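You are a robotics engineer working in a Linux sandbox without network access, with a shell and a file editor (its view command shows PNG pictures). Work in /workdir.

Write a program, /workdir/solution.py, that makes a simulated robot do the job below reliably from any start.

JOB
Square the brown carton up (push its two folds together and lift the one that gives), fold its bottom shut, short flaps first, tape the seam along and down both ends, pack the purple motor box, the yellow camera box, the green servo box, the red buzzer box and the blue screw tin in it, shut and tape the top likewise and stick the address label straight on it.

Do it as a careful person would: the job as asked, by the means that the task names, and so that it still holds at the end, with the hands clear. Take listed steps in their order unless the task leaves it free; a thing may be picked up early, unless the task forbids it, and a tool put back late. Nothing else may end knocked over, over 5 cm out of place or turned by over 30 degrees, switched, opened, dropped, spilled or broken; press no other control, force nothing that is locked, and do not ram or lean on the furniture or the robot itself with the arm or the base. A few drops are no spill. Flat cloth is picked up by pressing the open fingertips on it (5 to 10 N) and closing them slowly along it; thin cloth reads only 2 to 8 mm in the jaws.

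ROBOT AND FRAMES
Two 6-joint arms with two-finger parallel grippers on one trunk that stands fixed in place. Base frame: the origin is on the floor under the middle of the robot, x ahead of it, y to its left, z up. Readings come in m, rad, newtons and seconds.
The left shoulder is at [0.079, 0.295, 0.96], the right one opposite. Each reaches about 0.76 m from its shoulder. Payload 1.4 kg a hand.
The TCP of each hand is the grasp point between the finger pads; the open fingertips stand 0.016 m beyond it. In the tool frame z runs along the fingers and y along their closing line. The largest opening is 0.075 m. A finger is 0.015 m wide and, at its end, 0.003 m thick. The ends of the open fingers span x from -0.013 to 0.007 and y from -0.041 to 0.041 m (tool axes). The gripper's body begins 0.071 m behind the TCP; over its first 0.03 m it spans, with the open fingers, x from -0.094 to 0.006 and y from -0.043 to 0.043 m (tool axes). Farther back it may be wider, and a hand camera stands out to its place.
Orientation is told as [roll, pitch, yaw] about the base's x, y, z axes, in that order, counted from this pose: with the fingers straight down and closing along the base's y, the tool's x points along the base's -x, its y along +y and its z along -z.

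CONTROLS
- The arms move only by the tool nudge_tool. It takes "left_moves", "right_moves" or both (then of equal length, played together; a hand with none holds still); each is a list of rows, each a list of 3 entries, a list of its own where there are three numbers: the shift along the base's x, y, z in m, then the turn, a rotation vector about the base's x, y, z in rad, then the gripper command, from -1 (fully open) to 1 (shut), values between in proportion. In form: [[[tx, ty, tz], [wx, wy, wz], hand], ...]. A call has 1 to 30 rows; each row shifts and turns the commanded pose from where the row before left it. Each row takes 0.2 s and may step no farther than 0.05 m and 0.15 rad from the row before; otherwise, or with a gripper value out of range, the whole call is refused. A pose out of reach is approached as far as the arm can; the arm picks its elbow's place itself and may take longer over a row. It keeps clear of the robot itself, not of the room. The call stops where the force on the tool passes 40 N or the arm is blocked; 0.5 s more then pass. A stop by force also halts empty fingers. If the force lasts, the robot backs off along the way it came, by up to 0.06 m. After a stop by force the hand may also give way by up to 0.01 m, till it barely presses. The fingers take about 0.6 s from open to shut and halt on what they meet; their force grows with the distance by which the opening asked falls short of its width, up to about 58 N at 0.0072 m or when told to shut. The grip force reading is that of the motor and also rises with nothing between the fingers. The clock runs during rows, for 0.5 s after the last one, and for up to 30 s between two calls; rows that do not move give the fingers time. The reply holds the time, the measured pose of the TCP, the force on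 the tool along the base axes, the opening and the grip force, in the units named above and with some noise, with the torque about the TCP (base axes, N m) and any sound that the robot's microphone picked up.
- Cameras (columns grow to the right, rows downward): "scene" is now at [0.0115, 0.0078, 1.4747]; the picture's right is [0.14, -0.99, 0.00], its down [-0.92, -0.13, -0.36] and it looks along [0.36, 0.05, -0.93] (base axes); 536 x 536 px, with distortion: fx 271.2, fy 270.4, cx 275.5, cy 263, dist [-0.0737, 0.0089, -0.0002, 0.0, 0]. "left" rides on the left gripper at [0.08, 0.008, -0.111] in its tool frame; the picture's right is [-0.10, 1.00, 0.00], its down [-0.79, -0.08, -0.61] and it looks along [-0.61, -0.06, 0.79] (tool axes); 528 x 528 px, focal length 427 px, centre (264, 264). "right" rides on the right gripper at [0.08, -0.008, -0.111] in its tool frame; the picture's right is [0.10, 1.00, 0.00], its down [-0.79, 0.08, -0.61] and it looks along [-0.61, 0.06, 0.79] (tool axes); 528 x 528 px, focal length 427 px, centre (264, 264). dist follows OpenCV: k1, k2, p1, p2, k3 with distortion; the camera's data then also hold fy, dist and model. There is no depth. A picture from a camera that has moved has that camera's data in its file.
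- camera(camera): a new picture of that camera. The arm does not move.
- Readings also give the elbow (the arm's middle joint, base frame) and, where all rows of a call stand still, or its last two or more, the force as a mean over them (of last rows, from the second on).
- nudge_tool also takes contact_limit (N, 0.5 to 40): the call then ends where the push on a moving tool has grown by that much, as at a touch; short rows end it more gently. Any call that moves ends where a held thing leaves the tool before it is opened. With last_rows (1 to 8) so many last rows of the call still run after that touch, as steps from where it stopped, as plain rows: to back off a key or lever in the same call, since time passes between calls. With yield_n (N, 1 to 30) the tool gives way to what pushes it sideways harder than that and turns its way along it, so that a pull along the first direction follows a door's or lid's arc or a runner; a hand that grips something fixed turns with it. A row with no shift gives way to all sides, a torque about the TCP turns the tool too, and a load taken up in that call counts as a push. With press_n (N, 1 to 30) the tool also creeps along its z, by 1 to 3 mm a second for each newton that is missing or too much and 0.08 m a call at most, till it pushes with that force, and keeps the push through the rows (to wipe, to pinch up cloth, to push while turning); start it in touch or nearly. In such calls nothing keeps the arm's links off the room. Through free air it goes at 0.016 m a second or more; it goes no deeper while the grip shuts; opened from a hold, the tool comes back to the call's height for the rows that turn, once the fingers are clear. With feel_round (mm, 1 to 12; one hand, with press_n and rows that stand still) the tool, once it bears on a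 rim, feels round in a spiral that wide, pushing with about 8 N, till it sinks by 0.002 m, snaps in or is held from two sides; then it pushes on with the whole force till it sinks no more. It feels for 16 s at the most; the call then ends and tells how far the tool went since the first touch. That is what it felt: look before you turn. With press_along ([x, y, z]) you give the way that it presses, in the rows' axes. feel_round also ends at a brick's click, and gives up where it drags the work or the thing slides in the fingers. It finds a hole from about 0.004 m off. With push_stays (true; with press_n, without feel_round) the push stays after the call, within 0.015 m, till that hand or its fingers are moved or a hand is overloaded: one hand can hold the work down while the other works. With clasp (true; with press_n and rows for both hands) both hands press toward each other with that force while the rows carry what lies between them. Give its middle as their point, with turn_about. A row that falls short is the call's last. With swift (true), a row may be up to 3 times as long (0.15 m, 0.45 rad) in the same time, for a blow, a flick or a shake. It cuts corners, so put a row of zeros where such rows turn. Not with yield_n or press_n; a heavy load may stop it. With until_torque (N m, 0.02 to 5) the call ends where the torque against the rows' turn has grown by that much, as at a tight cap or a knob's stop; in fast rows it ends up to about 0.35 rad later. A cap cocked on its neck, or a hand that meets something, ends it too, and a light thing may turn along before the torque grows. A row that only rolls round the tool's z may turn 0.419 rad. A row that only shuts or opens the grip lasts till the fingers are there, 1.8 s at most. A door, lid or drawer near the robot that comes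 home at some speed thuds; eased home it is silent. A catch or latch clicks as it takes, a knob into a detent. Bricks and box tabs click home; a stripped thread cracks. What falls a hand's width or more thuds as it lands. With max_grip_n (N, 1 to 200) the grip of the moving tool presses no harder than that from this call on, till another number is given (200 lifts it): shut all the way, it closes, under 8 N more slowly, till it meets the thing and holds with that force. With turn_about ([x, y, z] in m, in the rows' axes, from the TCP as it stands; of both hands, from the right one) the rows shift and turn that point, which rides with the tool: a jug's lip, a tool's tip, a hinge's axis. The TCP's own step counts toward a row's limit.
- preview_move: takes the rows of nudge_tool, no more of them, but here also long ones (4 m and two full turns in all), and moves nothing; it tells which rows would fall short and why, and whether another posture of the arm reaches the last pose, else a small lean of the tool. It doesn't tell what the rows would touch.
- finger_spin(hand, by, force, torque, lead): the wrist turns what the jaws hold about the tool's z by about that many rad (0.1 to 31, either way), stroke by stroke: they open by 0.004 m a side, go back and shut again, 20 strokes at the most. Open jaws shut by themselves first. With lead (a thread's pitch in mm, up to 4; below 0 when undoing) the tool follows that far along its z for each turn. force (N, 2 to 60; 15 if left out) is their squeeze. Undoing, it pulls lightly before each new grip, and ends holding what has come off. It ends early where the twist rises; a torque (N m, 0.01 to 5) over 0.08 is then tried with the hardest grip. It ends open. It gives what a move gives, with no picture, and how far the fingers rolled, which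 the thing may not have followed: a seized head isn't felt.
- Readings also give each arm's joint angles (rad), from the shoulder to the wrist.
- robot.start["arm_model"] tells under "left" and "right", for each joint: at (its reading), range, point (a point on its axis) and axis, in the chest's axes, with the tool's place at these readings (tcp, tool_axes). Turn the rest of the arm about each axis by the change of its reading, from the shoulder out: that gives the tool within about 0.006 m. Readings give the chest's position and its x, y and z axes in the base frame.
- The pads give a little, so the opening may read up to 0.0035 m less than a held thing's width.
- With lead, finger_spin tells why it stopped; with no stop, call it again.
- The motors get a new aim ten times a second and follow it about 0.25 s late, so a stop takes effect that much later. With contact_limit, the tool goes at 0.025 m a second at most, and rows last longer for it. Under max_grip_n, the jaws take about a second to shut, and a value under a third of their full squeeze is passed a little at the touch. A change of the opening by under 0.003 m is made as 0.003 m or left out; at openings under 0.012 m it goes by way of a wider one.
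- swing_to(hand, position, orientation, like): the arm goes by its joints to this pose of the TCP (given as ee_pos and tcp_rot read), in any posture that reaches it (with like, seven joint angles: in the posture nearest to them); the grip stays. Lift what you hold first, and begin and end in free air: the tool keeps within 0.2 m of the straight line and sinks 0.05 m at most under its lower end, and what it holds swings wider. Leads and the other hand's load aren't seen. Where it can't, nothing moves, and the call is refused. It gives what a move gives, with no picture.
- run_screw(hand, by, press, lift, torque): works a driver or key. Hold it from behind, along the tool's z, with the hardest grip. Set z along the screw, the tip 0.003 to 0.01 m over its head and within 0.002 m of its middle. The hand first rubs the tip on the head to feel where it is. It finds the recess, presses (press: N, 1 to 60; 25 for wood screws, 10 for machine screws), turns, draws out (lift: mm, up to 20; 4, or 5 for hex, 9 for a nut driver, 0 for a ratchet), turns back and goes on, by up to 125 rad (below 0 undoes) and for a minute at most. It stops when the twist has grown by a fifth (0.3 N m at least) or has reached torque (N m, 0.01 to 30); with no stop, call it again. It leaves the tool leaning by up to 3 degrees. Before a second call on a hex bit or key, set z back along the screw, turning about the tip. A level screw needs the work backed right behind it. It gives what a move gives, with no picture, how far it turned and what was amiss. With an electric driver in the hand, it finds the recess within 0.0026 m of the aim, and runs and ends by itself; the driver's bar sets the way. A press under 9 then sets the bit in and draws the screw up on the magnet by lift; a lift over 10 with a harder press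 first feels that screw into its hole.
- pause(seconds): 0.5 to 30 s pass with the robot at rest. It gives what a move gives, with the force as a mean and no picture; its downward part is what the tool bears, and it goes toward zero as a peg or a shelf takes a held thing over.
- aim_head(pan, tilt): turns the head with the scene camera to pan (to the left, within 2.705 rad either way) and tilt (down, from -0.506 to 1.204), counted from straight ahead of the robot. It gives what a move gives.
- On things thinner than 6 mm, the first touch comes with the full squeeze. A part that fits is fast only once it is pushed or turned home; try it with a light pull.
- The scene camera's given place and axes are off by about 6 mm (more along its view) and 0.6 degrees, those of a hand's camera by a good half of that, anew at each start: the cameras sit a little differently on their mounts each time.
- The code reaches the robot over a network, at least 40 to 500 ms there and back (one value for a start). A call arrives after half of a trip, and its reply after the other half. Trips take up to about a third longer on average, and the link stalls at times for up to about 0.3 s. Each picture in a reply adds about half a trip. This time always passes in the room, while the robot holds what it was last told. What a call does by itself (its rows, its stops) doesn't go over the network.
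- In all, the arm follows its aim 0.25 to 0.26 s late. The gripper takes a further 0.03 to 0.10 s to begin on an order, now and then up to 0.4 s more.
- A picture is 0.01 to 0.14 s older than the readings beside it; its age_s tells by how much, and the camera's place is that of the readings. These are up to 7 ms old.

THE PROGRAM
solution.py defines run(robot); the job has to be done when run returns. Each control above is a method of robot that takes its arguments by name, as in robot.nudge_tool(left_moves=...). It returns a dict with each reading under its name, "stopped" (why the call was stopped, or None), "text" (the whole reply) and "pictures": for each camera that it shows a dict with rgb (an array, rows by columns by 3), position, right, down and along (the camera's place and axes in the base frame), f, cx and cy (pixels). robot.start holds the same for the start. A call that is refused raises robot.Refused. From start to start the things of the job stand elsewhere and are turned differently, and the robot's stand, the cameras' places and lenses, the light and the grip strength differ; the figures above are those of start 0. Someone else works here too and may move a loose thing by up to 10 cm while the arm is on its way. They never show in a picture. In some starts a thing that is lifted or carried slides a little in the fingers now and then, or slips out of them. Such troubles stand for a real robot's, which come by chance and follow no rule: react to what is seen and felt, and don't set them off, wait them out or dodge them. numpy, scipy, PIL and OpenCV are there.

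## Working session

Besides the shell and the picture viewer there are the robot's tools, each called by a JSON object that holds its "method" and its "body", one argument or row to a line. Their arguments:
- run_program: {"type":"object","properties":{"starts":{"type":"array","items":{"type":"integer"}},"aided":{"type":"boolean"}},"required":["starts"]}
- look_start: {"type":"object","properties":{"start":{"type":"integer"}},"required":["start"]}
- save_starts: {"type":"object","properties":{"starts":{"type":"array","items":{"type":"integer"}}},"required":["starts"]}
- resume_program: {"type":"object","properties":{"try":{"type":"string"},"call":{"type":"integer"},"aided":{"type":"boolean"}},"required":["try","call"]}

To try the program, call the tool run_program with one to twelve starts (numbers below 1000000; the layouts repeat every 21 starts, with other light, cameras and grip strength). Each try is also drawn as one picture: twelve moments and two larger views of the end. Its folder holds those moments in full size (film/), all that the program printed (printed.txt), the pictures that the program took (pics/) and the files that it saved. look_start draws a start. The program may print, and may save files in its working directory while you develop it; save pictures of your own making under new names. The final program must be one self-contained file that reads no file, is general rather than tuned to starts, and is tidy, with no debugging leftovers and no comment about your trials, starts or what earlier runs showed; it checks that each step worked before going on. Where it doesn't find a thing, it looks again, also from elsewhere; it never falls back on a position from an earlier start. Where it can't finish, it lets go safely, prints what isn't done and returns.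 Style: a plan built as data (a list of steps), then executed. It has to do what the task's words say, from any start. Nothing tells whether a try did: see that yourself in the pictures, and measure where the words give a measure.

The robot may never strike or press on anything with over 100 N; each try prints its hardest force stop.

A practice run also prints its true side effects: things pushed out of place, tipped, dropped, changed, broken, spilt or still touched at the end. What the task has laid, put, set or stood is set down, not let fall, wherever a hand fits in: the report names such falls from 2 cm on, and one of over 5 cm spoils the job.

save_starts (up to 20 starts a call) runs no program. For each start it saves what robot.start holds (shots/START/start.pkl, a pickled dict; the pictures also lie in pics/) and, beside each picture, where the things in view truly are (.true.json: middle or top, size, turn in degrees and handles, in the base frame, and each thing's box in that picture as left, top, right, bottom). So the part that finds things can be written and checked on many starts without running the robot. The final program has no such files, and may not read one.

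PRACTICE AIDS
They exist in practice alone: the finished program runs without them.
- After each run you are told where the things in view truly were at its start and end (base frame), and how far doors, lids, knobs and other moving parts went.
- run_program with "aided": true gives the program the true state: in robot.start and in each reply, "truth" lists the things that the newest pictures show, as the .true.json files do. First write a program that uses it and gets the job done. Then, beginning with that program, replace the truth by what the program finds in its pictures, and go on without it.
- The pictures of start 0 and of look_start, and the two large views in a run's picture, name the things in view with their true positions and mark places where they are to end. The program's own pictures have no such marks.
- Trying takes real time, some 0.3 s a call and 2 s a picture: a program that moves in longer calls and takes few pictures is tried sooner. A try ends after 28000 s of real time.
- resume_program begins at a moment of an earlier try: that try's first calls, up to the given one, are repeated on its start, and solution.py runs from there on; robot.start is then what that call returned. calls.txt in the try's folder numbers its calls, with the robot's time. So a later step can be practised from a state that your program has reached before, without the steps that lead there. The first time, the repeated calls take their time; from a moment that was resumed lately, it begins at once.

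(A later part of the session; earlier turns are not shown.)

```bash
cd /workdir; cat src/f_*.py src/g_*.py
```

```text
# ---------------------------------------------------------------------------------------------------------------------
# Finding the things, and calibrating arms and cameras against them
# ---------------------------------------------------------------------------------------------------------------------

BENCH, BOARD, CARTON, GUN, FEEDER = 'table', 'board', 'brown carton', 'tape gun', 'label feeder'
BODY = [Box(vec(0, 0, 0.79), np.eye(3), vec(0.165, 0.42, 0.108)), Box(vec(0, 0, 1.2), np.eye(3), vec(0.06, 0.05, 0.4))]
GOOD_MATCH = 0.3


class World:
    """What is known of the things that stand on the table."""

    def __init__(self, things=()):
        self.things = dict(things)

    def __getitem__(self, name):
        return self.things[name]

    def having(self, changes):
        return World({name: thing for name, thing in {**self.things, **changes}.items() if thing})

    def boxes(self, *left_out):
        return BODY + [box for name, thing in self.things.items() if name not in left_out for box in thing.boxes()]

    def screens(self, *left_out):
        """The solids that may hide something."""
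        return [solid._replace(colour=None) for name, thing in self.things.items()
                if name not in left_out + (BENCH,) for solid in thing.solids()]

    def refine(self, name, thing, pictures, scale=1.0):
        """Fits the place of a thing that is about where it is thought to be."""
        screens = self.screens(name)
        result = fit(lambda place: (thing.changed(place=place).solids() + screens, pictures),
                     thing.place, thing.doubt * scale)
        return thing.changed(place=result.values), result

    def patches(self, name, thing, picture):
        """Middle and direction of the patches on the table that have a thing's colour and about its area."""
        step, z = 0.004, TABLE + thing.height + thing.mark[2]
        points = np.stack(np.broadcast_arrays(*np.ogrid[0.18:1.1:step, -0.66:0.66:step], z), -1)
        mask = sample(picture.likeness(thing.colour) * picture.clear, picture.project(points)) > 0.45
        if BENCH in self.things:
            mask &= self[BENCH].room(points) > (0.004 if thing.colour == 'card' else -0.015)
        for solid in self.screens(name, CARTON):
            mask[mask] = np.isinf(entry(solid.corners, picture.p, points[mask] - picture.p))
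        mask = cv2.morphologyEx(mask.astype(np.uint8), cv2.MORPH_CLOSE, np.ones((3, 3)))
        mask = cv2.morphologyEx(mask, cv2.MORPH_OPEN, np.ones((3, 3)))
        _, labels, stats, _ = cv2.connectedComponentsWithStats(mask)
        misfit = np.abs(np.log(stats[1:, cv2.CC_STAT_AREA] * step ** 2 / thing.area))
        for index in np.argsort(misfit)[:min(3, (misfit < 1.5).sum())]:
            middle, (a, b), angle = cv2.minAreaRect((points[labels == index + 1][:, :2] * 1000).astype(np.float32))
            yield vec(*middle, 0) / 1000, angle + 90 * (b > a)

    def search(self, name, thing, pictures):
        """Tries a thing on all patches of its colour. Returns it at the best place, or None."""
        best, score = None, 0.7 * GOOD_MATCH
        for picture in pictures:
            for middle, long_side in self.patches(name, thing, picture):
                for yaw in thing.yaws(long_side):
                    place = np.r_[(middle - yawed(yaw) @ thing.mark)[:2], yaw]
                    found, result = self.refine(name, thing.changed(place=place), pictures, 1.5)
                    merit = result.match * min(1, result.seen + 0.4) * found.credit(picture)
                    if merit > score:
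                        best, score = found, merit
        return best and self.refine(name, best, pictures, 0.5)[0]

    def survey(self, pictures):
        """Looks for all that has not been found yet. Returns the names still missing."""
        wanted = {BENCH: Bench(), BOARD: Board(), CARTON: Carton(), GUN: Gun(), FEEDER: Feeder()}
        wanted.update({name: Item(name) for name in (PURPLE, YELLOW, GREEN, TIN, RED)})
        for name, thing in wanted.items():
            if name not in self.things and (found := self.search(name, thing, pictures)):
                self.things[name] = found
        return [name for name in wanted if name not in self.things]


def calibrate(rig, world, pictures):
    """Fits the errors of head and arms, the places of the things and the joints' play in each picture (the first one
    is the head's) to the outlines: coarsely arm by arm, then picture by picture, and at last all together."""
    names = [name for name in world.things if name not in (BENCH, BOARD)]
    parts = [(np.zeros(6), vec(6, 6, 9, 10, 10, 10) / 1000)] + [(Arm.USUAL_ERRORS, Arm.ERROR_SPREAD)] * 2
    parts += [(np.zeros(6), np.full(6, 0.002))] * len(pictures[1:])
    parts += [(world[name].place, vec(0.02, 0.02, 10)) for name in names]
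    expected, spread = (np.concatenate(column) for column in zip(*parts))
    slots = np.split(np.arange(len(expected)), np.cumsum([len(part[0]) for part in parts]))
    plays, places, values = slots[2:2 + len(pictures)], slots[2 + len(pictures):], expected.copy()

    @functools.lru_cache(64)
    def solids(name, *place):
        return world[name].changed(place=vec(*place)).solids()

    def stage(values, shown):
        rig.head_mount = values[slots[0]]
        for arm, slot in zip(rig.arms.values(), slots[1:]):
            arm.set_errors(values[slot])
        return ([solid for name, slot in zip(names, places) for solid in solids(name, *values[slot])],
                [rig.placed(pictures[i], values[plays[i]]) for i in shown])

    def fit_some(slot, shown, widths, *rounds):
        def partial(some):
            values[slot] = some
            return stage(values, shown)
        result = fit(partial, values[slot], widths, *rounds)
        values[slot] = result.values
        return result.match

    for hand, slot in zip(rig.arms, slots[1:]):
        shown, coarse = [i for i, picture in enumerate(pictures) if picture.name == hand], [0, 1, 2, 4, *range(6, 12)]
        fit_some(slot[coarse], shown, 1.2 * spread[slot[coarse]] + 0.005, (1, 0.4, 0.2), (3,))
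    matches = [fit_some(plays[i], [i], np.full(6, 0.02), (1, 0.4), (3, 2)) for i in range(1, len(pictures))]
    shown = [0] + [i + 1 for i, match in enumerate(matches) if match > GOOD_MATCH]
    result = fit(lambda values: stage(values, shown), expected, spread * 0.5, (), (3, 2, 1.2), values)
    stage(result.values, shown)
    for name, slot in zip(names, places):
        world[name].place = result.values[slot]
    for hand in SIDE:
        rig.renew_aim(hand)
    return result.match, min(sum(pictures[i].name == hand for i in shown) for hand in SIDE)


# ---------------------------------------------------------------------------------------------------------------------
# The work cell: choosing poses, travelling and looking
# ---------------------------------------------------------------------------------------------------------------------

Choice = namedtuple('Choice', 'score hand index way blockers swept')
NO_LOAD = np.zeros((0, 4))
HEAD_TILT = 1.0


class InTheWay(Trouble):
    """Some of the things to be packed stand where a move needs room."""

    def __init__(self, names, swept):
        super().__init__('no room because of the ' + ' and the '.join(names))
        self.names, self.swept = names, swept


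class Moved(Trouble):
    """A thing is no longer where the move was planned for."""


def best_of(*choices):
    """The best of some choices, provided that it is possible and nothing stands in its way."""
    best = max(choices, key=lambda choice: choice.score)
    require(best.way, 'no pose of the hand has the reach and the room')
    if best.blockers:
        raise InTheWay(best.blockers, best.swept)
    return best


class Cell:
    def __init__(self, robot):
        self.rig, self.world = Rig(robot), World()
        self.load = dict.fromkeys(SIDE, NO_LOAD)        # balls of what each hand carries, in its tool frame
        self.padding = 0.025                            # added to the hands until the arms are calibrated
        self.notes = {}

    @property
    def carton(self):
        return self.world[CARTON]

    def expect(self, name, **changes):
        self.world.things[name] = self.world[name].changed(**changes)

    def hand(self, hand, width=None):
        fingers = hand_balls(self.rig.width[hand] if width is None else width)
        return np.vstack([fingers, self.load[hand]]) + vec(0, 0, 0, self.padding)

    def arm_balls(self, hand):
        return self.rig.arms[hand].balls(self.rig.joints(hand), self.hand(hand))

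    def items(self, *left_out):
        return [name for name in self.world.things if name in SIZES and name not in left_out]

    def choose(self, hand, poses, width, cost=0.0, skip=(), extra=(), other=None, room=0.012, load=NO_LOAD):
        """Picks from poses (options by waypoints) the option with the most reach and room and the least cost.
        skip names things that may be touched; extra boxes and the other arm's balls may not."""
        arm, items, balls = self.rig.arms[hand], self.items(*skip), np.vstack([self.hand(hand, width), load])
        p, R = poses[0], np.broadcast_to(poses[1], poses[0].shape + (3,))
        q = arm.joints(p, R)
        margin = arm.margin(q).min(1)
        hope = np.where(margin > 0.03, np.minimum(margin, 0.25) - np.ravel(cost), -np.inf)
        boxes = [self.world[name].boxes()[0] for name in items] + self.world.boxes(*skip, *items) + list(extra)
        score, index, order = -np.inf, None, np.argsort(-hope)
        for some in np.split(order, range(30, len(order), 30)):
            if not len(some := some[hope[some] > score]):
                break
            gaps = arm.gaps(q[some], balls, boxes, other).min(1)
            blocked = gaps[:, :len(items)] < 0.003
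            tightest = np.minimum(np.where(blocked, 1, gaps[:, :len(items)]).min(1, initial=room),
                                  gaps[:, len(items):].min(1))
            scores = np.where(tightest > 0.001, hope[some] - 0.3 * (1 - tightest / room) - blocked.sum(1), -np.inf)
            if scores.max() > score:
                score, index, blockers = scores.max(), some[scores.argmax()], blocked[scores.argmax()]
        if index is None:
            return Choice(score, hand, None, [], [], None)
        return Choice(score, hand, index, list(zip(p[index], R[index])), list(itertools.compress(items, blockers)),
                      joined(arm.balls(q[index], balls)))

    def need_room(self, swept, *skip):
        """Makes sure that no thing to be packed stands within some balls."""
        names = [name for name in self.items(*skip) if box_gaps(*swept, self.world[name].boxes()).min() < 0]
        if names:
            raise InTheWay(names, swept)

    def go(self, ways, **options):
        stopped = self.rig.move(ways, **options)
        require(not stopped, f'a move was stopped: {stopped}')

    def travel(self, hand, pose, width=None, skip=()):
        """Takes a hand to a pose through free air."""
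        rig, arm = self.rig, self.rig.arms[hand]
        width = rig.width[hand] if width is None else width
        start, goal = arm.joints(*rig.aim[hand]), arm.joints(*pose[:2])
        require(arm.margin(goal) > 0, 'a pose is out of reach')
        path = arm.route(start if arm.margin(start) > -0.2 else rig.joints(hand), goal,
                         self.hand(hand, max(width, rig.width[hand])), self.world.boxes(*skip),
                         self.arm_balls(OTHER[hand]))
        way = arm.poses_along(path, 0.025 if len(self.load[hand]) else 0.035)
        self.go({hand: [pose + (width,) for pose in way]}, step=0.04, hold=1)

    def park(self, *hands):
        """Takes hands out of the way and out of the head's view."""
        for hand in hands or SIDE:
            pose = vec(0.33, 0.42 * SIDE[hand], 1.05), about(Y, -25) @ DOWN
            if norm(self.rig.aim[hand][0] - pose[0]) > 0.03:
                self.travel(hand, pose)

    def touch(self, hand):
        """Lowers a hand that is just over a surface until it meets it."""
        require(self.rig.nudge(hand, -0.03 * Z, step=0.005, contact_limit=3), 'the hand met nothing')
        return self.rig.pose(hand)[0][2]

    def pictures(self, *cameras):
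        pictures = [self.rig.picture(camera) for camera in cameras]
        for picture, hand in itertools.product(pictures, SIDE):
            p, R = self.rig.pose(hand)
            for ball in self.load[hand]:
                picture.hide((p + R @ ball[:3])[None], ball[3:] + 0.005)
        return pictures

    def view(self, hand, target, direction, distance):
        """A picture of a point from the hand's camera, taken from about a direction and distance."""
        rng, (spot, axes), arm = np.random.default_rng(0), self.rig.eye[hand], self.rig.arms[hand]
        along = unit(unit(direction) + rng.normal(0, 0.3, (3000, 3)) * rng.random((3000, 1)))
        far = distance * np.exp(rng.normal(0, 0.12, 3000))
        R = tool(along, rng.normal(size=(3000, 3))) @ about(X, -12) @ axes.T
        p, R = at(target - times(far, along), R, spot)
        cost = (np.arccos(np.minimum(along @ unit(direction), 1)) + np.abs(np.log(far / distance))
                + 0.4 * np.nan_to_num(norm((arm.joints(p, R) - self.rig.joints(hand)) * JOINT_LEVER)))
        choice = self.choose(hand, (p[:, None], R[:, None]), None, cost, other=self.arm_balls(OTHER[hand]), room=0.05)
        require(choice.way and not choice.blockers, 'the hand finds no place to look from')
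        self.travel(hand, choice.way[0])
        return self.pictures(hand)[0]

    def other_views(self):
        """Pictures of the table from ever other places."""
        self.park()
        yield self.pictures('scene')
        for pan in (0.3, -0.3):
            self.rig.call('aim_head', pan=pan, tilt=HEAD_TILT + 0.1)
            pictures = self.pictures('scene')
            self.rig.call('aim_head', pan=0, tilt=HEAD_TILT)
            yield pictures
        for y, hand in itertools.product((0.27, 0.08), SIDE):
            picture = self.view(hand, vec(0.5, y * SIDE[hand], TABLE), leaning(X, 15), 0.36)
            self.park(hand)
            yield [picture]

    def follow(self, name, pictures):
        """Updates a thing's place from pictures. Returns False where they should show it but do not."""
        thing, result = self.world.refine(name, self.world[name], pictures)
        if result.seen < 0.35:
            return True
        if result.match < GOOD_MATCH:
            thing = self.world.search(name, self.world[name], pictures)
        if thing:
            self.world.things[name] = thing
        return bool(thing)

    def look(self, *names):
        """Looks at the table afresh. The named things are searched for until they are found."""
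        self.park()
        pictures = self.pictures('scene')
        loose = [name for name in self.world.things if name not in (BENCH, BOARD)]
        lost = [name for name in loose if not self.follow(name, pictures)]
        views = self.other_views()
        while lost := [name for name in lost if name in names]:
            pictures = next(views, None)
            require(pictures, f'the {lost[0]} is nowhere to be seen')
            for name in lost[:]:
                if found := self.world.search(name, self.world[name], pictures):
                    self.world.things[name] = found
                    lost.remove(name)

    def confirm(self, name, way, *cameras):
        """A last look before the hand closes in. Returns the waypoints, shifted along with the thing."""
        before = self.world[name]
        after, result = self.world.refine(name, before, self.pictures(*cameras))
        if result.seen < 0.25:
            return way
        if result.match < GOOD_MATCH or norm(after.place[:2] - before.place[:2]) > 0.012:
            raise Moved(f'the {name} is not where it was')
        if getattr(before, 'round', False):
            after.place[2] = before.place[2]
        self.world.things[name] = after
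        (p0, R0), (p1, R1) = before.pose(), after.pose()
        return [(p1 + R1 @ R0.T @ (pose[0] - p0), R1 @ R0.T @ pose[1]) + tuple(pose[2:]) for pose in way]

    def measure_carton(self, pictures, place=1.0, skew=0.0, flaps=0.0):
        """Fits the carton's place, skew and upper flaps, each within some doubt. Returns how well it matches."""
        carton, screens = self.carton, self.world.screens(CARTON)
        expected = np.r_[carton.place, carton.skew, carton.flaps[1]]
        spread = np.r_[carton.doubt * place, skew, np.broadcast_to(flaps, 4)]

        def shaped(some):
            values = expected.copy()
            values[spread > 0] = some
            return carton.changed(place=values[:3], skew=values[3], flaps=np.array([carton.flaps[0], values[4:]]))

        result = fit(lambda some: (shaped(some).solids() + screens, pictures), expected[spread > 0],
                     spread[spread > 0], (1, 0.5, 0.25))
        if result.match > GOOD_MATCH:
            self.world.things[CARTON] = shaped(result.values)
        return result.match

    def see_carton(self, place=2.0, skew=0.0, flaps=0.0):
        """Parks the arms and measures the carton, which has to be in about the expected state."""
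        self.park()
        pictures = self.pictures('scene')
        if self.measure_carton(pictures, place, skew, flaps) <= GOOD_MATCH:
            self.look(CARTON)
            require(self.measure_carton(pictures, place, skew, flaps) > GOOD_MATCH, 'the carton is not as expected')
        return self.carton


def calibration_poses(cell, hand, count):
    """Postures, as different as can be, in which the hand's camera sees much of the things."""
    rng, arm, (spot, axes) = np.random.default_rng(0), cell.rig.arms[hand], cell.rig.eye[hand]
    marks = [thing.pose()[0] for name, thing in cell.world.things.items() if name not in (BENCH, BOARD, CARTON)] * 2
    marks = np.array(marks + [plate.centre for plate in cell.carton.boxes()[6:]])
    p = rng.uniform((0.26, -0.12, 0.87), (0.56, 0.42, 1.02), (30000, 3)) * vec(1, SIDE[hand], 1)
    R = tool(level(rng.normal(0, 0.6, p.shape), -1), rng.normal(size=p.shape))
    rays = marks - (p + R @ spot)[:, None]
    x, y, depth = np.moveaxis(rays @ (R @ axes), 2, 0)
    in_view = (np.abs(x) < 0.55 * depth) & (y > -0.55 * depth) & (y < np.where(np.abs(x) < 0.18 * depth, 0.2, -0.15) * depth)
    shown = (in_view & (depth < 0.5) & (unit(rays)[..., 2] < -0.45)).sum(1)
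    q = arm.joints(p, R)
    good = np.flatnonzero((arm.margin(q) > 0.15) & (shown >= 5))
    good = good[arm.gaps(q[good], cell.hand(hand, OPEN), cell.world.boxes()).min(1) > 0.035]
    picks = [good[shown[good].argmax()]]
    while len(picks) < count:
        novelty = norm((q[good, None] - q[picks]) * vec(1, 1, 1, 1, 1, 0.6)).min(1)
        picks.append(good[np.argmax(novelty * np.sqrt(np.minimum(shown[good], 10)))])
    now = cell.rig.joints(hand)
    while picks:
        picks.sort(key=lambda i: -norm((q[i] - now) * JOINT_LEVER))
        now = q[picks.pop()]
        yield arm.pose(now)


def get_ready(cell):
    """Finds all things and calibrates the robot against them."""
    rig = cell.rig
    rig.call('aim_head', pan=0, tilt=HEAD_TILT)
    cell.world = World()
    for pictures in cell.other_views():
        if not (missing := cell.world.survey(pictures)):
            break
    require(not missing, 'not found: ' + ', '.join(missing))
    pictures = cell.pictures('scene')
    for hand in SIDE:
        for pose in calibration_poses(cell, hand, 9):
            cell.travel(hand, pose, OPEN)
            pictures += cell.pictures(hand)
        cell.park(hand)
    match, count = calibrate(rig, cell.world, pictures)
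    require(match > GOOD_MATCH and count >= 6, 'the pictures of the hands do not agree')
    cell.padding = 0.0
    for name in (BENCH, BOARD):
        cell.world.things[name] = cell.world.refine(name, cell.world[name], pictures[:1])[0]
```

```bash
cd /workdir; cat src/h_*.py src/i_*.py
```

```text
# ---------------------------------------------------------------------------------------------------------------------
# Squaring the carton up and standing it on end
# ---------------------------------------------------------------------------------------------------------------------

OVERFOLD = 133                                          # the folds spring back from here to square
PINCH = 0.057                                           # how far from its hinge a flap is pinched


def lying_frame(carton):
    """The middle of the wall on the table, the way to the fold that stays down, and the way to the bottom flaps."""
    p, R = Thing.pose(carton)
    return level(p, TABLE), R[:, 0], R[:, 1]


def lean_limit(cell, carton):
    """How far the lying carton can be folded over before it meets something."""
    boxes = cell.world.boxes(CARTON, BENCH, BOARD)
    for skew in range(80, OVERFOLD + 6, 3):
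        centres, radii = carton.changed(skew=skew).balls(0.008)
        middle, along, _ = lying_frame(carton)
        overhang = (centres - middle) @ along > LENGTH / 2 + 0.005
        if overhang.any() and box_gaps(centres[overhang], radii[overhang], boxes).min() < 0:
            return skew - 5
    return OVERFOLD


def plan_hold(cell):
    """Waypoints for the left fingertips: over the flap on the table, on it, and away. While the carton is flat they
    feel the upper layer first and then come to rest on the narrow ledge by which the lower flap juts out."""
    carton = cell.carton
    middle, along, near = lying_frame(carton)
    pitch, turn, aside = options((30, 35, 40, 45), (1, -1), (-0.015, -0.005))
    out, up = vec(0.1, 0.136, 0.1165, 0.15), vec(0.018, 0.007, 0.007, 0.04)
    if carton.skew > 10:
        out, up = vec(0.135, 0.115, 0.105, 0.15), vec(0.03, 0.014, 0.005, 0.04)
    R = tool(leaning(-near, pitch), times(turn, along))
    poses = at(middle + times(aside, along) + times(out, near) + times(up, Z), R, TIP)
    return best_of(cell.choose('left', poses, 0, 0.01 * np.abs(pitch - 35) - aside, (CARTON, BENCH)))


def plan_lift(cell, angles, hold):
    """Waypoints for the right fingertips: beside the fold that gives, under it, along its arc and away."""
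    middle, along, near = lying_frame(cell.carton)
    lean, pitch, aside, turn = options((30, 38, 45), (0, 12, 24, 36), (-0.03, -0.015, 0, 0.015, 0.03), (1, -1))
    a = np.r_[angles[0], angles[0], angles]
    reach = np.r_[0.166, 0.162, np.interp(angles, (100, OVERFOLD), (0.136, 0.13))]
    points = (middle - along * LENGTH / 2 + times(aside, near) - times(reach * cos(a), along)
              + times(0.003 + reach * sin(a) + 0.012 * (np.arange(len(a)) == 0), Z))
    lean = np.minimum(lean + a, np.interp(a, (110, OVERFOLD), (45, 34)))
    R = tool(leaning(along, lean) - times(tan(pitch), near), times(turn, near))
    cost = 0.004 * pitch - 0.004 * lean[:, 2:3] + 2 * np.abs(aside - 0.01)
    return best_of(cell.choose('right', at(points, R, TIP), 0, cost, (CARTON, BENCH), other=hold.swept))


def hold_flap_down(cell, way):
    rig, servo = cell.rig, Servo(cell.rig)
    over, before, on = way[:3]
    servo.go({'left': over})
    if cell.carton.skew < 10:
        error = Z * np.clip(cell.touch('left') - over[0][2] + 0.0058, -0.006, 0.006)
        before, on = shifted(before, error), shifted(on, error)
        cell.go({'left': [over, shifted(before, 0.011 * Z)]}, step=0.01)
    for u in (0, 0, 0.25, 0.5, 0.7, 0.85, 1):
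        servo.go({'left': shifted(before, (on[0] - before[0]) * u)})
    resting = shifted(on, level(servo.lead['left']) - 0.002 * Z)
    cell.go({'left': rig.arms['left'].pressing(resting, 7 * Z)}, step=0.004, hold=2)


def lift_fold(cell, last):
    """The left hand holds the lower flap down while the right one pushes the fold that gives up and over."""
    rig, first = cell.rig, cell.carton.skew
    angles = np.linspace(max(first - 25, 0), last, 2 + int((last - first) / 11))
    hold = plan_hold(cell)
    lift = plan_lift(cell, angles, hold)
    cell.travel('right', shifted(lift.way[0], 0.03 * Z), 0)
    cell.travel('left', shifted(hold.way[0], 0.02 * Z), 0)
    way = cell.confirm(CARTON, hold.way + lift.way, 'scene', 'left')
    held, (over, beside), arc = way[:4], way[4:6], way[6:]
    hold_flap_down(cell, held)
    servo = Servo(rig, 0.012)
    servo.go({'right': over})
    if first < 10:
        cell.touch('right')
        cell.go({'right': shifted(arc[0], Z * (rig.pose('right')[0] - beside[0] - 0.001 * Z))}, step=0.006)
    else:
        servo.go({'right': beside})
    done = 0
    try:
        for done, (angle, pose) in enumerate(zip(angles, arc)):
            if done or first > 10:
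                servo.go({'right': pose}, step=0.012)
            if first < 10 and done == 2:
                flat = cell.carton
                cell.expect(CARTON, skew=angle + 4)
                if cell.measure_carton(cell.pictures('scene', 'left'), 0.7, 5) < GOOD_MATCH or cell.carton.skew < 14:
                    cell.world.things[CARTON] = flat
                    raise Trouble('the carton does not open')
        if last >= OVERFOLD:
            rig.call('pause', seconds=12)
        cell.expect(CARTON, skew=90 if last >= OVERFOLD else max(first, 0.5 * last))
    finally:
        back = [pose for angle, pose in zip(angles[:done + 1], arc) if angle > cell.carton.skew - 28][::-1]
        along = lying_frame(cell.carton)[1]
        rig.move({'right': back + [shifted(back[-1], -0.025 * along), shifted(back[-1], 0.04 * Z - 0.04 * along)]}, 0.02)
        rig.move({'left': [held[2], held[3]]}, 0.015)


def shove(cell):
    """Pushes the half open carton to where its lifted part lay, with both left fingertips low on the leaning wall."""
    carton = cell.carton
    middle, along, near = lying_frame(carton)
    far = next((d for d in (0.07, 0.085, 0.1)
                if lean_limit(cell, carton.changed(place=carton.place - d * along)) >= OVERFOLD), 0.11)
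    cell.need_room(carton.changed(place=carton.place - far * along).balls(0.006))
    lean, pitch, turn, height = options((-15, 0, 15), (0, 15, 30, 45), (1, -1), (0.04, 0.055, 0.07))
    gap, up = vec(0.014, 0.014, -far, 0.025 - far), vec(0.06, 0, 0, 0.05)
    R = tool(leaning(-along, lean) - times(tan(pitch), near), times(turn, along))
    wall = LENGTH / 2 + 0.003 - height / tan(carton.skew)
    poses = at(middle + times(wall + gap, along) + times(height + up, Z), R, TIP - times(0.01 * turn, X))
    leaning_wall = carton.changed(place=carton.place - (far + 0.008) * along).boxes()
    way = best_of(cell.choose('left', poses, 0.045, 0.005 * pitch + height, (CARTON,), leaning_wall)).way
    cell.travel('left', way[0], 0.045)
    cell.go({'left': way[1:]}, step=0.012)
    cell.expect(CARTON, place=carton.place - far * along)


def square_up(cell):
    cell.look(CARTON)
    for _ in range(5):
        carton = cell.carton
        if carton.skew > 83:
            return
        limit = lean_limit(cell, carton)
        if limit < OVERFOLD and carton.skew > 35:
            shove(cell)
        else:
            lift_fold(cell, limit if limit >= OVERFOLD else min(limit, 105))
        cell.see_carton(skew=8)
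    raise Trouble('the carton does not stay square')


def stand_up(cell):
    """Pinches the upper bottom flap, draws the carton near on its far edge and tips it over that edge."""
    cell.look(CARTON)
    carton, rig = cell.carton, cell.rig
    middle, along, near = lying_frame(carton)
    standing = carton.changed(lying=False)
    goal = work_spot(cell, SHORT_FLAP_SPOT)
    tilt = vec(0, 0, 0, 20, 22, 28, 36, 46, 57, 68, 75, 82, 90, 90)
    drawn = vec(0, 0, 0, 0, 0.5, 0.85, 1, 1, 1, 1, 1, 1, 1, 1)
    first, turn, aside, yaw, nearer = options((65, 58), (1, -1), (-0.04, 0, 0.04), (75, 90, 105), (0, 0.03))
    pitch = np.minimum(first, vec(65, 65, 65, 60, 58, 52, 46, 38, 30, 28, 28, 28, 28, 28))
    yaws = carton.place[2] + wrap(yaw - carton.place[2]) * drawn
    edge = middle - near * (LONG_HINGE + FLAP)
    pivot = level(goal, TABLE) - heading(yaw - 90) * HALF[1] - times(nearer, X)
    A, B = yawed(yaws - 90), about(Y, tilt)
    hinge = edge + (pivot - edge) * drawn[:, None] + apply(A @ B, vec(-0.164, 0, 0.155) + times(aside, Y))
    R = A @ tool(leaning(X, pitch), times(turn, Y))
    p = hinge - PINCH * np.where(tilt[:, None] > 70, apply(A @ B, X), R[..., 2])
    p[:, :2] -= times(0.72 * PINCH * cos(pitch[:, :2]), Z)
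    p[:, 0] -= 0.05 * R[:, 0, :, 2]
    p[:, -1] += 0.06 * Z
    cost = (0.004 * (np.abs(yaw - 90) + np.abs(yaw - carton.place[2])) + 2 * np.abs(aside) + 0.01 * (65 - first) + nearer
            + 9 * (cell.world[BENCH].room(pivot) < 0.025 + 0.11 * np.abs(sin(yaw - 90))))
    choice = best_of(*(cell.choose(hand, (p, R), 0.05, cost, (CARTON,)) for hand in SIDE))
    hand, yaw = choice.hand, yaw[choice.index, 0]
    standing.place = level(pivot[choice.index, 0] + heading(yaw - 90) * HALF[1], yaw)
    cell.need_room(standing.balls(0.02))
    cell.travel(hand, choice.way[0], 0.05)
    way = cell.confirm(CARTON, choice.way[:4], 'scene') + choice.way[4:]
    servo = Servo(rig)
    servo.go({hand: way[0]})
    servo.go({hand: way[1]}, step=0.015)
    way = [shifted(pose, servo.lead[hand]) for pose in way]
    cell.go({hand: [way[1] + (0.03,), shifted(way[1], (way[2][0] - way[1][0]) / 2) + (0.015,), way[2] + (0,)]},
            hold=4, max_grip_n=200)
    if rig.opening(hand) < 0.001:
        rig.move({hand: [way[2] + (0.05,)] * 3 + [way[1], way[0]]}, 0.015)
        raise Trouble('the fingers missed the flap')
    cell.go({hand: way[3:10]}, step=0.015, turn=0.06)
    rig.jaws(hand, 0.03)
    cell.go({hand: way[10:]}, step=0.01)
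    cell.world.things[CARTON] = standing
    cell.see_carton(3, 5, 6)


# ---------------------------------------------------------------------------------------------------------------------
# Moving the standing carton, folding its flaps and turning it over
# ---------------------------------------------------------------------------------------------------------------------

# Where the carton is best reached for a job, as (x, y, yaw), and half the length and width that it needs there.
Spot = namedtuple('Spot', 'place half')
SHORT_FLAP_SPOT = Spot(vec(0.45, 0.03, 90), vec(0.135, 0.1))
TAPING_SPOT = Spot(vec(0.46, 0.02, 163), vec(0.15, 0.11))
PACKING_SPOT = Spot(vec(0.44, 0.03, 90), vec(0.17, 0.1))


def work_spot(cell, spot):
    """The nearest place to a spot where the carton stands well on the table and clear of other things."""
    shifts = grid(np.arange(-0.05, 0.1, 0.01), np.arange(-0.08, 0.09, 0.01), [0]).T
    middles, R = level(spot.place, TABLE + 0.04) + shifts, yawed(spot.place[2])
    area = middles[:, None] + grid(*(np.linspace(-h, h, 9) for h in spot.half), [0]).T @ R.T
    corners = middles[:, None] + grid((-HALF[0], HALF[0]), (-HALF[1], HALF[1]), [0]).T @ R.T
    cost = norm(shifts) + 5 * np.maximum(0.004 - cell.world[BENCH].room(corners).min(1), 0)
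    for name, thing in cell.world.things.items():
        if name not in (BENCH, CARTON):
            overlap = np.maximum(0.01 - box_gaps(area - 0.02 * Z * (name in SIZES), 0, thing.boxes()).min(1), 0)
            cost += overlap * (1.5 if name in SIZES else 10)
    return level(middles[cost.argmin()], spot.place[2])


def drag(cell, goal):
    """Pinches an upright flap and slides the carton to a place, or half way there."""
    carton, rig = cell.carton, cell.rig
    change, u = np.r_[goal[:2] - carton.place[:2], wrap(goal[2] - carton.place[2], 180)], np.linspace(0, 1, 7)
    fixed = cell.world.boxes(CARTON, BENCH, *SIZES)
    courses = [carton.place + change * np.stack([u ** k, u ** k, u ** (1 / k)], -1) for k in (1, 0.4, 2.5)]
    sweeps = [joined(*(carton.changed(place=place).balls(0.008) for place in course)) for course in courses]
    best = int(np.argmax([min(box_gaps(*sweep, fixed).min(), 0.01) for sweep in sweeps]))
    cell.need_room(sweeps[best])
    pitch, turn, aside = options(range(-50, 51, 10), (1, -1), (0, -0.03, 0.03))
    candidates = []
    for stops, side in itertools.product(([0, 0, 1, 2, 3, 4, 5, 6, 6], [0, 0, 1, 2, 3, 3]), range(4)):
        flap, places = carton.boxes()[3 * side + 2], courses[best][stops]
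        if abs(carton.flaps[1, side]) > 25:
            continue
        along, turns = flap.axes[:, 1], yawed(places[:, 2] - carton.place[2])
        point = flap.centre + flap.axes[:, 0] * (PINCH - FLAP / 2) + times(aside, along) - level(carton.place)
        p = level(places) + apply(turns, point)
        p[:, [0, -1]] += 0.055 * Z
        R = turns @ tool(leaning(along, pitch), times(turn, along))
        cost = 0.003 * np.abs(pitch) + 3 * np.abs(aside) + 0.5 * (pitch * turn > 25) + 0.5 * (len(stops) < 9)
        for hand in SIDE:
            choice = cell.choose(hand, (p, R), 0.05, cost, (CARTON,))
            candidates.append(choice._replace(index=places[-1]))
    choice = best_of(*candidates)
    hand, servo = choice.hand, Servo(rig)
    cell.travel(hand, choice.way[0], 0.05)
    way = cell.confirm(CARTON, choice.way[:2], 'scene') + choice.way[2:]
    servo.go({hand: way[0]})
    servo.go({hand: way[1]}, step=0.015)
    if caught := rig.jaws(hand, 0, max_grip_n=200) > 0.001:
        cell.go({hand: [shifted(pose, servo.lead[hand]) for pose in way[2:-1]]}, step=0.012, turn=0.08)
        servo.go({hand: way[-2]})
        cell.expect(CARTON, place=choice.index)
    rig.jaws(hand, 0.04)
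    rig.nudge(hand, 0.055 * Z)
    require(caught, 'the fingers missed the flap')


def slide_to(cell, spot):
    for attempt in range(5):
        cell.look(CARTON)
        carton, goal = cell.see_carton(skew=2, flaps=4), work_spot(cell, spot)
        slack = 1 + attempt / 4
        if norm(goal[:2] - carton.place[:2]) < 0.014 * slack and abs(wrap(goal[2] - carton.place[2], 180)) < 4 * slack:
            return
        drag(cell, goal)
    raise Trouble('the carton does not get to its place')


def away(normal):
    """The level direction along a wall that leads away from the robot."""
    along = np.cross(normal, Z)
    return along * np.sign(along[0])


def crease_short_flap(cell, hand):
    """One hand backs the opposite wall. The other folds the flap in with one finger and then squeezes it against its
    wall, so that it stays shut."""
    carton, rig, helper = cell.carton, cell.rig, OTHER[hand]
    side, hinge, out = carton.side(Y * SIDE[hand])
    ahead, push = away(out), 0.012
    lean, pitch, turn = options((38, 29), (5, 20, 35, 45), (1, -1))
    wall = carton.side(-out)[1] - 0.012 * ahead - 0.025 * Z
    poses = at(wall - times(vec(0.04, CARD / 2 - push), out), tool(leaning(out, lean) + times(tan(pitch), ahead),
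                                                                  times(turn, ahead)), 0.018 * Z)
    brace = best_of(cell.choose(helper, poses, 0, 0.002 * (pitch - lean), (CARTON,)))

    a, r = np.arange(0, 111, 10), 0.058
    inside = np.r_[-0.035, -0.02, r * sin(a) - 0.005 * cos(a), 0.045, 0.03, 0.013, 0.003, 0.05, 0.05]
    height = np.r_[r, r, r * cos(a) + 0.002 * sin(a), [-0.02] * 5, 0.035]
    widths = np.r_[[OPEN] * (len(a) + 2), 0.055, 0.035, 0.02, 0, OPEN, OPEN]
    high, low = options(range(0, 51, 5), range(0, 36, 5))
    R = tool(leaning(ahead, low + (high - low) * (height + 0.02) / (r + 0.02)), -ahead)
    poses = at(hinge - 0.012 * ahead + times(push - inside + widths / 2, out) + times(height, Z), R, TIP)
    cost = 0.002 * high + 0.005 * low + 0.002 * np.abs(high - low)
    fold = best_of(cell.choose(hand, poses, OPEN, cost, (CARTON,), other=brace.swept))

    cell.travel(helper, brace.way[0], 0)
    cell.travel(hand, shifted(fold.way[0], 0.01 * out), OPEN)
    way = cell.confirm(CARTON, brace.way + [pose + (width,) for pose, width in zip(fold.way, widths)], 'scene')
    cell.go({helper: way[1]}, step=0.015)
    servo = Servo(rig, 0.02)
    try:
        for pose in way[3:-2]:
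            servo.go({hand: pose}, hold=3 * (pose[2] == 0), max_grip_n=200)
    finally:
        rig.move({hand: shifted(way[-2], servo.lead[hand])}, 0.008, hold=1)
        rig.move({hand: way[-1]})
        rig.move({helper: way[0]})
    carton.flaps[1, side] = 92


def fold_bottom_short_flaps(cell):
    for hand in SIDE:
        for attempt in range(4):
            carton = cell.see_carton(skew=3, flaps=8)
            if carton.flaps[1, carton.side(Y * SIDE[hand])[0]] > 78:
                break
            require(attempt < 3, 'a short flap does not stay shut')
            if abs(wrap(carton.place[2] - SHORT_FLAP_SPOT.place[2], 180)) > 12:
                slide_to(cell, SHORT_FLAP_SPOT)
            crease_short_flap(cell, hand)


def plan_flap_pair(cell, angles, gaps, reach, face, axes, spot):
    """Waypoints for both hands' tips on the flaps to the left and right: at some angles, gaps and reaches from the
    hinge, on the outer (1) or inner (-1) face. axes(out, ahead, pitch) gives the tool's axes."""
    choices, pitch = {}, options(range(0, 46, 5))[0]
    for hand in SIDE:
        _, hinge, out = cell.carton.side(Y * SIDE[hand])
        up, off = times(cos(angles), Z) - times(sin(angles), out), times(sin(angles), Z) + times(cos(angles), out)
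        points = hinge + times(reach, up) + times(face * (CARD / 2 + gaps), off)
        R = axes(out, away(out), pitch)
        choices[hand] = best_of(cell.choose(hand, at(points, R, spot), 0, 0.005 * pitch, (CARTON,))).way
    return choices


def sweep_flap_pair(cell, ways, last, dwell=0):
    """Takes both hands through their waypoints: feeling its way up to the last one given, and briskly from there."""
    rig, count = cell.rig, len(ways['left'])
    for hand in SIDE:
        cell.travel(hand, ways[hand][0], 0)
    way = cell.confirm(CARTON, ways['left'] + ways['right'], 'scene')
    ways, servo = {'left': way[:count], 'right': way[count:]}, Servo(rig)
    for i in range(last + 1):
        if servo.go({hand: ways[hand][i] for hand in SIDE}) or (i > 1 and servo.worst() > 0.022):
            rig.move({hand: ways[hand][i::-1] for hand in SIDE}, 0.015)
            raise Trouble('a flap jams')
    if dwell:
        rig.call('pause', seconds=dwell)
    cell.go({hand: ways[hand][last + 1:] for hand in SIDE}, step=0.015)


def expect_flap_pair(cell, angle):
    for hand in SIDE:
        cell.carton.flaps[1, cell.carton.side(Y * SIDE[hand])[0]] = angle


def flap_pair(cell):
    """The angles of the flaps to the left and right."""
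    return vec(*(cell.carton.flaps[1, cell.carton.side(Y * SIDE[hand])[0]] for hand in SIDE))


def fold_long_flaps(cell):
    """Folds both long flaps down at once; they spring back half way."""
    for attempt in range(4):
        cell.see_carton(skew=1, flaps=10)
        if flap_pair(cell).min() > 42:
            return
        require(attempt < 3, 'the long flaps do not fold')
        first = min(flap_pair(cell).min(), 0)
        angles = np.r_[first, first, np.linspace(first, 90, 10), 94, 70, 50, 0]
        gaps = np.r_[0.038, 0.018, np.linspace(0.0025, 0.0005, 11), 0.011, 0.016, 0]
        ways = plan_flap_pair(cell, angles, gaps, np.r_[[0.058] * 15, 0.085], 1, lambda out, ahead, pitch: tool(
            leaning(-out, 33) + times(tan(pitch * np.interp(angles, (0, 94), (1, 0.7))), ahead), -ahead), TIP)
        sweep_flap_pair(cell, ways, 12)
        expect_flap_pair(cell, 52)


def flare_short_flaps(cell):
    """Bends the top's short flaps outwards, out of the way of the packing hands."""
    for attempt in range(4):
        cell.see_carton(skew=1, flaps=10)
        if flap_pair(cell).max() < -22:
            return
        require(attempt < 3, 'the short flaps do not stay open')
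        first = max(flap_pair(cell).max(), 0)
        angles = np.r_[first, first, np.linspace(first + 10, -70, 6), -50, -30, -20]
        ways = plan_flap_pair(cell, angles, np.r_[0.022, 0.022, np.zeros(9)], np.r_[0.095, [0.055] * 9, 0.1], -1,
                              lambda out, ahead, pitch: tool(leaning(-out, 30) + times(tan(pitch), ahead), out),
                              vec(0.006, 0, 0.016))
        sweep_flap_pair(cell, ways, 7)
        expect_flap_pair(cell, -33)


def fold_top_short_flaps(cell):
    """Folds both short flaps far into the carton and holds them there, so that they spring back no more than level."""
    for attempt in range(4):
        cell.see_carton(skew=1, flaps=10)
        if flap_pair(cell).min() > 77:
            return
        require(attempt < 3, 'the short flaps do not stay shut')
        first = min(flap_pair(cell).min() - 5, 50)
        angles = np.r_[first, first, np.linspace(first, 128 + 5 * attempt, 13), 100, 80, 60, 40, 20]
        lean = np.interp(angles, (0, 100), (50, 29))
        ways = plan_flap_pair(cell, angles, np.r_[0.03, 0.015, np.zeros(17), 0.01], np.r_[0.07, [0.055] * 18, 0.07], 1,
                              lambda out, ahead, pitch: tool(leaning(-out, lean) + times(tan(pitch), ahead), out),
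                              vec(-0.013, 0, 0.016))
        sweep_flap_pair(cell, ways, 14, 22)
        expect_flap_pair(cell, 82)


def turn_over(cell):
    """Both hands clamp the open flaps that the carton stands on between their fingertips, off its middle. Lifted, it
    swings over about that line, and is set down on its taped end."""
    cell.look(CARTON)
    carton, rig, corner = cell.carton, cell.rig, vec(0.006, 0, 0.016)
    left = carton.side(Y)[2]
    ahead, pivot = away(left), vec(0.04, 0, -0.088)
    turns = vec(0, 5, 10, 20, 30, 40, 50, 60, 70, 80, 90, 100, 110, 120, 131, 140, 150, 155, 160, 165, 170, 175, 180)
    swing = about(-Y, turns)
    rise = np.maximum(*(apply(swing, pivot + vec(HALF[0], 0, z))[:, 2] for z in (LONG_HINGE + FLAP, -HALF[2] + 0.001)))
    forth = apply(swing, pivot + 0.012 * Z)[:, 0] + np.interp(turns, (0, 90, 140, 165, 180), (0, 0.02, 0.03, -0.01, -0.01))
    line = level(carton.place, TABLE) + times(forth, ahead) + times(rise + np.interp(turns, (131, 150, 155), (0, 0.015, 0)), Z)
    line = np.vstack([line[0] + 0.02 * Z, line[0], line, line[-1], line[-1] + 0.05 * Z])
    gaps = np.r_[0.025, 0.008, np.zeros(len(turns)), 0.03, 0.035]
    cell.need_room(joined(carton.balls(0.006), carton.changed(place=carton.place + 0.025 * ahead).balls(0.006)))
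    ways, (pitch, lean) = {}, options((40, 30, 50), (35, 28))
    for hand in SIDE:
        out = left * SIDE[hand]
        R = tool(leaning(-out, lean) + times(tan(pitch), ahead), -ahead)
        poses = at(line + times(HALF[1] + 0.002 + gaps, out), R, corner)
        ways[hand] = best_of(cell.choose(hand, poses, 0, 0.005 * np.abs(pitch - 40) - 0.01 * lean, (CARTON,), room=0.008)).way
    for hand in SIDE:
        cell.travel(hand, ways[hand][0], 0)
    way = cell.confirm(CARTON, ways['left'] + ways['right'], 'scene')
    ways, servo = {'left': way[:len(line)], 'right': way[len(line):]}, Servo(rig)
    servo.go({hand: ways[hand][1] for hand in SIDE})
    lead = {hand: servo.lead[hand] / 2 for hand in SIDE}
    for stage in np.split(np.arange(2, len(turns) + 2), (1, 3, 5, 7, 9, 11, 13, 15, 17, 19, 21, 22)):
        cell.go({hand: [rig.arms[hand].pressing(shifted(ways[hand][i], lead[hand]), 7 * SIDE[hand] * left, corner)
                        for i in stage] for hand in SIDE}, step=0.01)
        for hand in SIDE:
            miss = rig.pose(hand)[0] - ways[hand][stage[-1]][0]
            lead[hand] = np.clip(lead[hand] - 0.6 * (miss - left * (miss @ left)) * (stage[0] > 2), -0.02, 0.02)
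    cell.go({hand: ways[hand][-2:] for hand in SIDE}, step=0.008)
    cell.expect(CARTON, place=carton.place + ahead * (forth[-1] + pivot[0]), flaps=np.array([[90.0] * 4, [0.0] * 4]))
    cell.see_carton(3, 1, 6)
```

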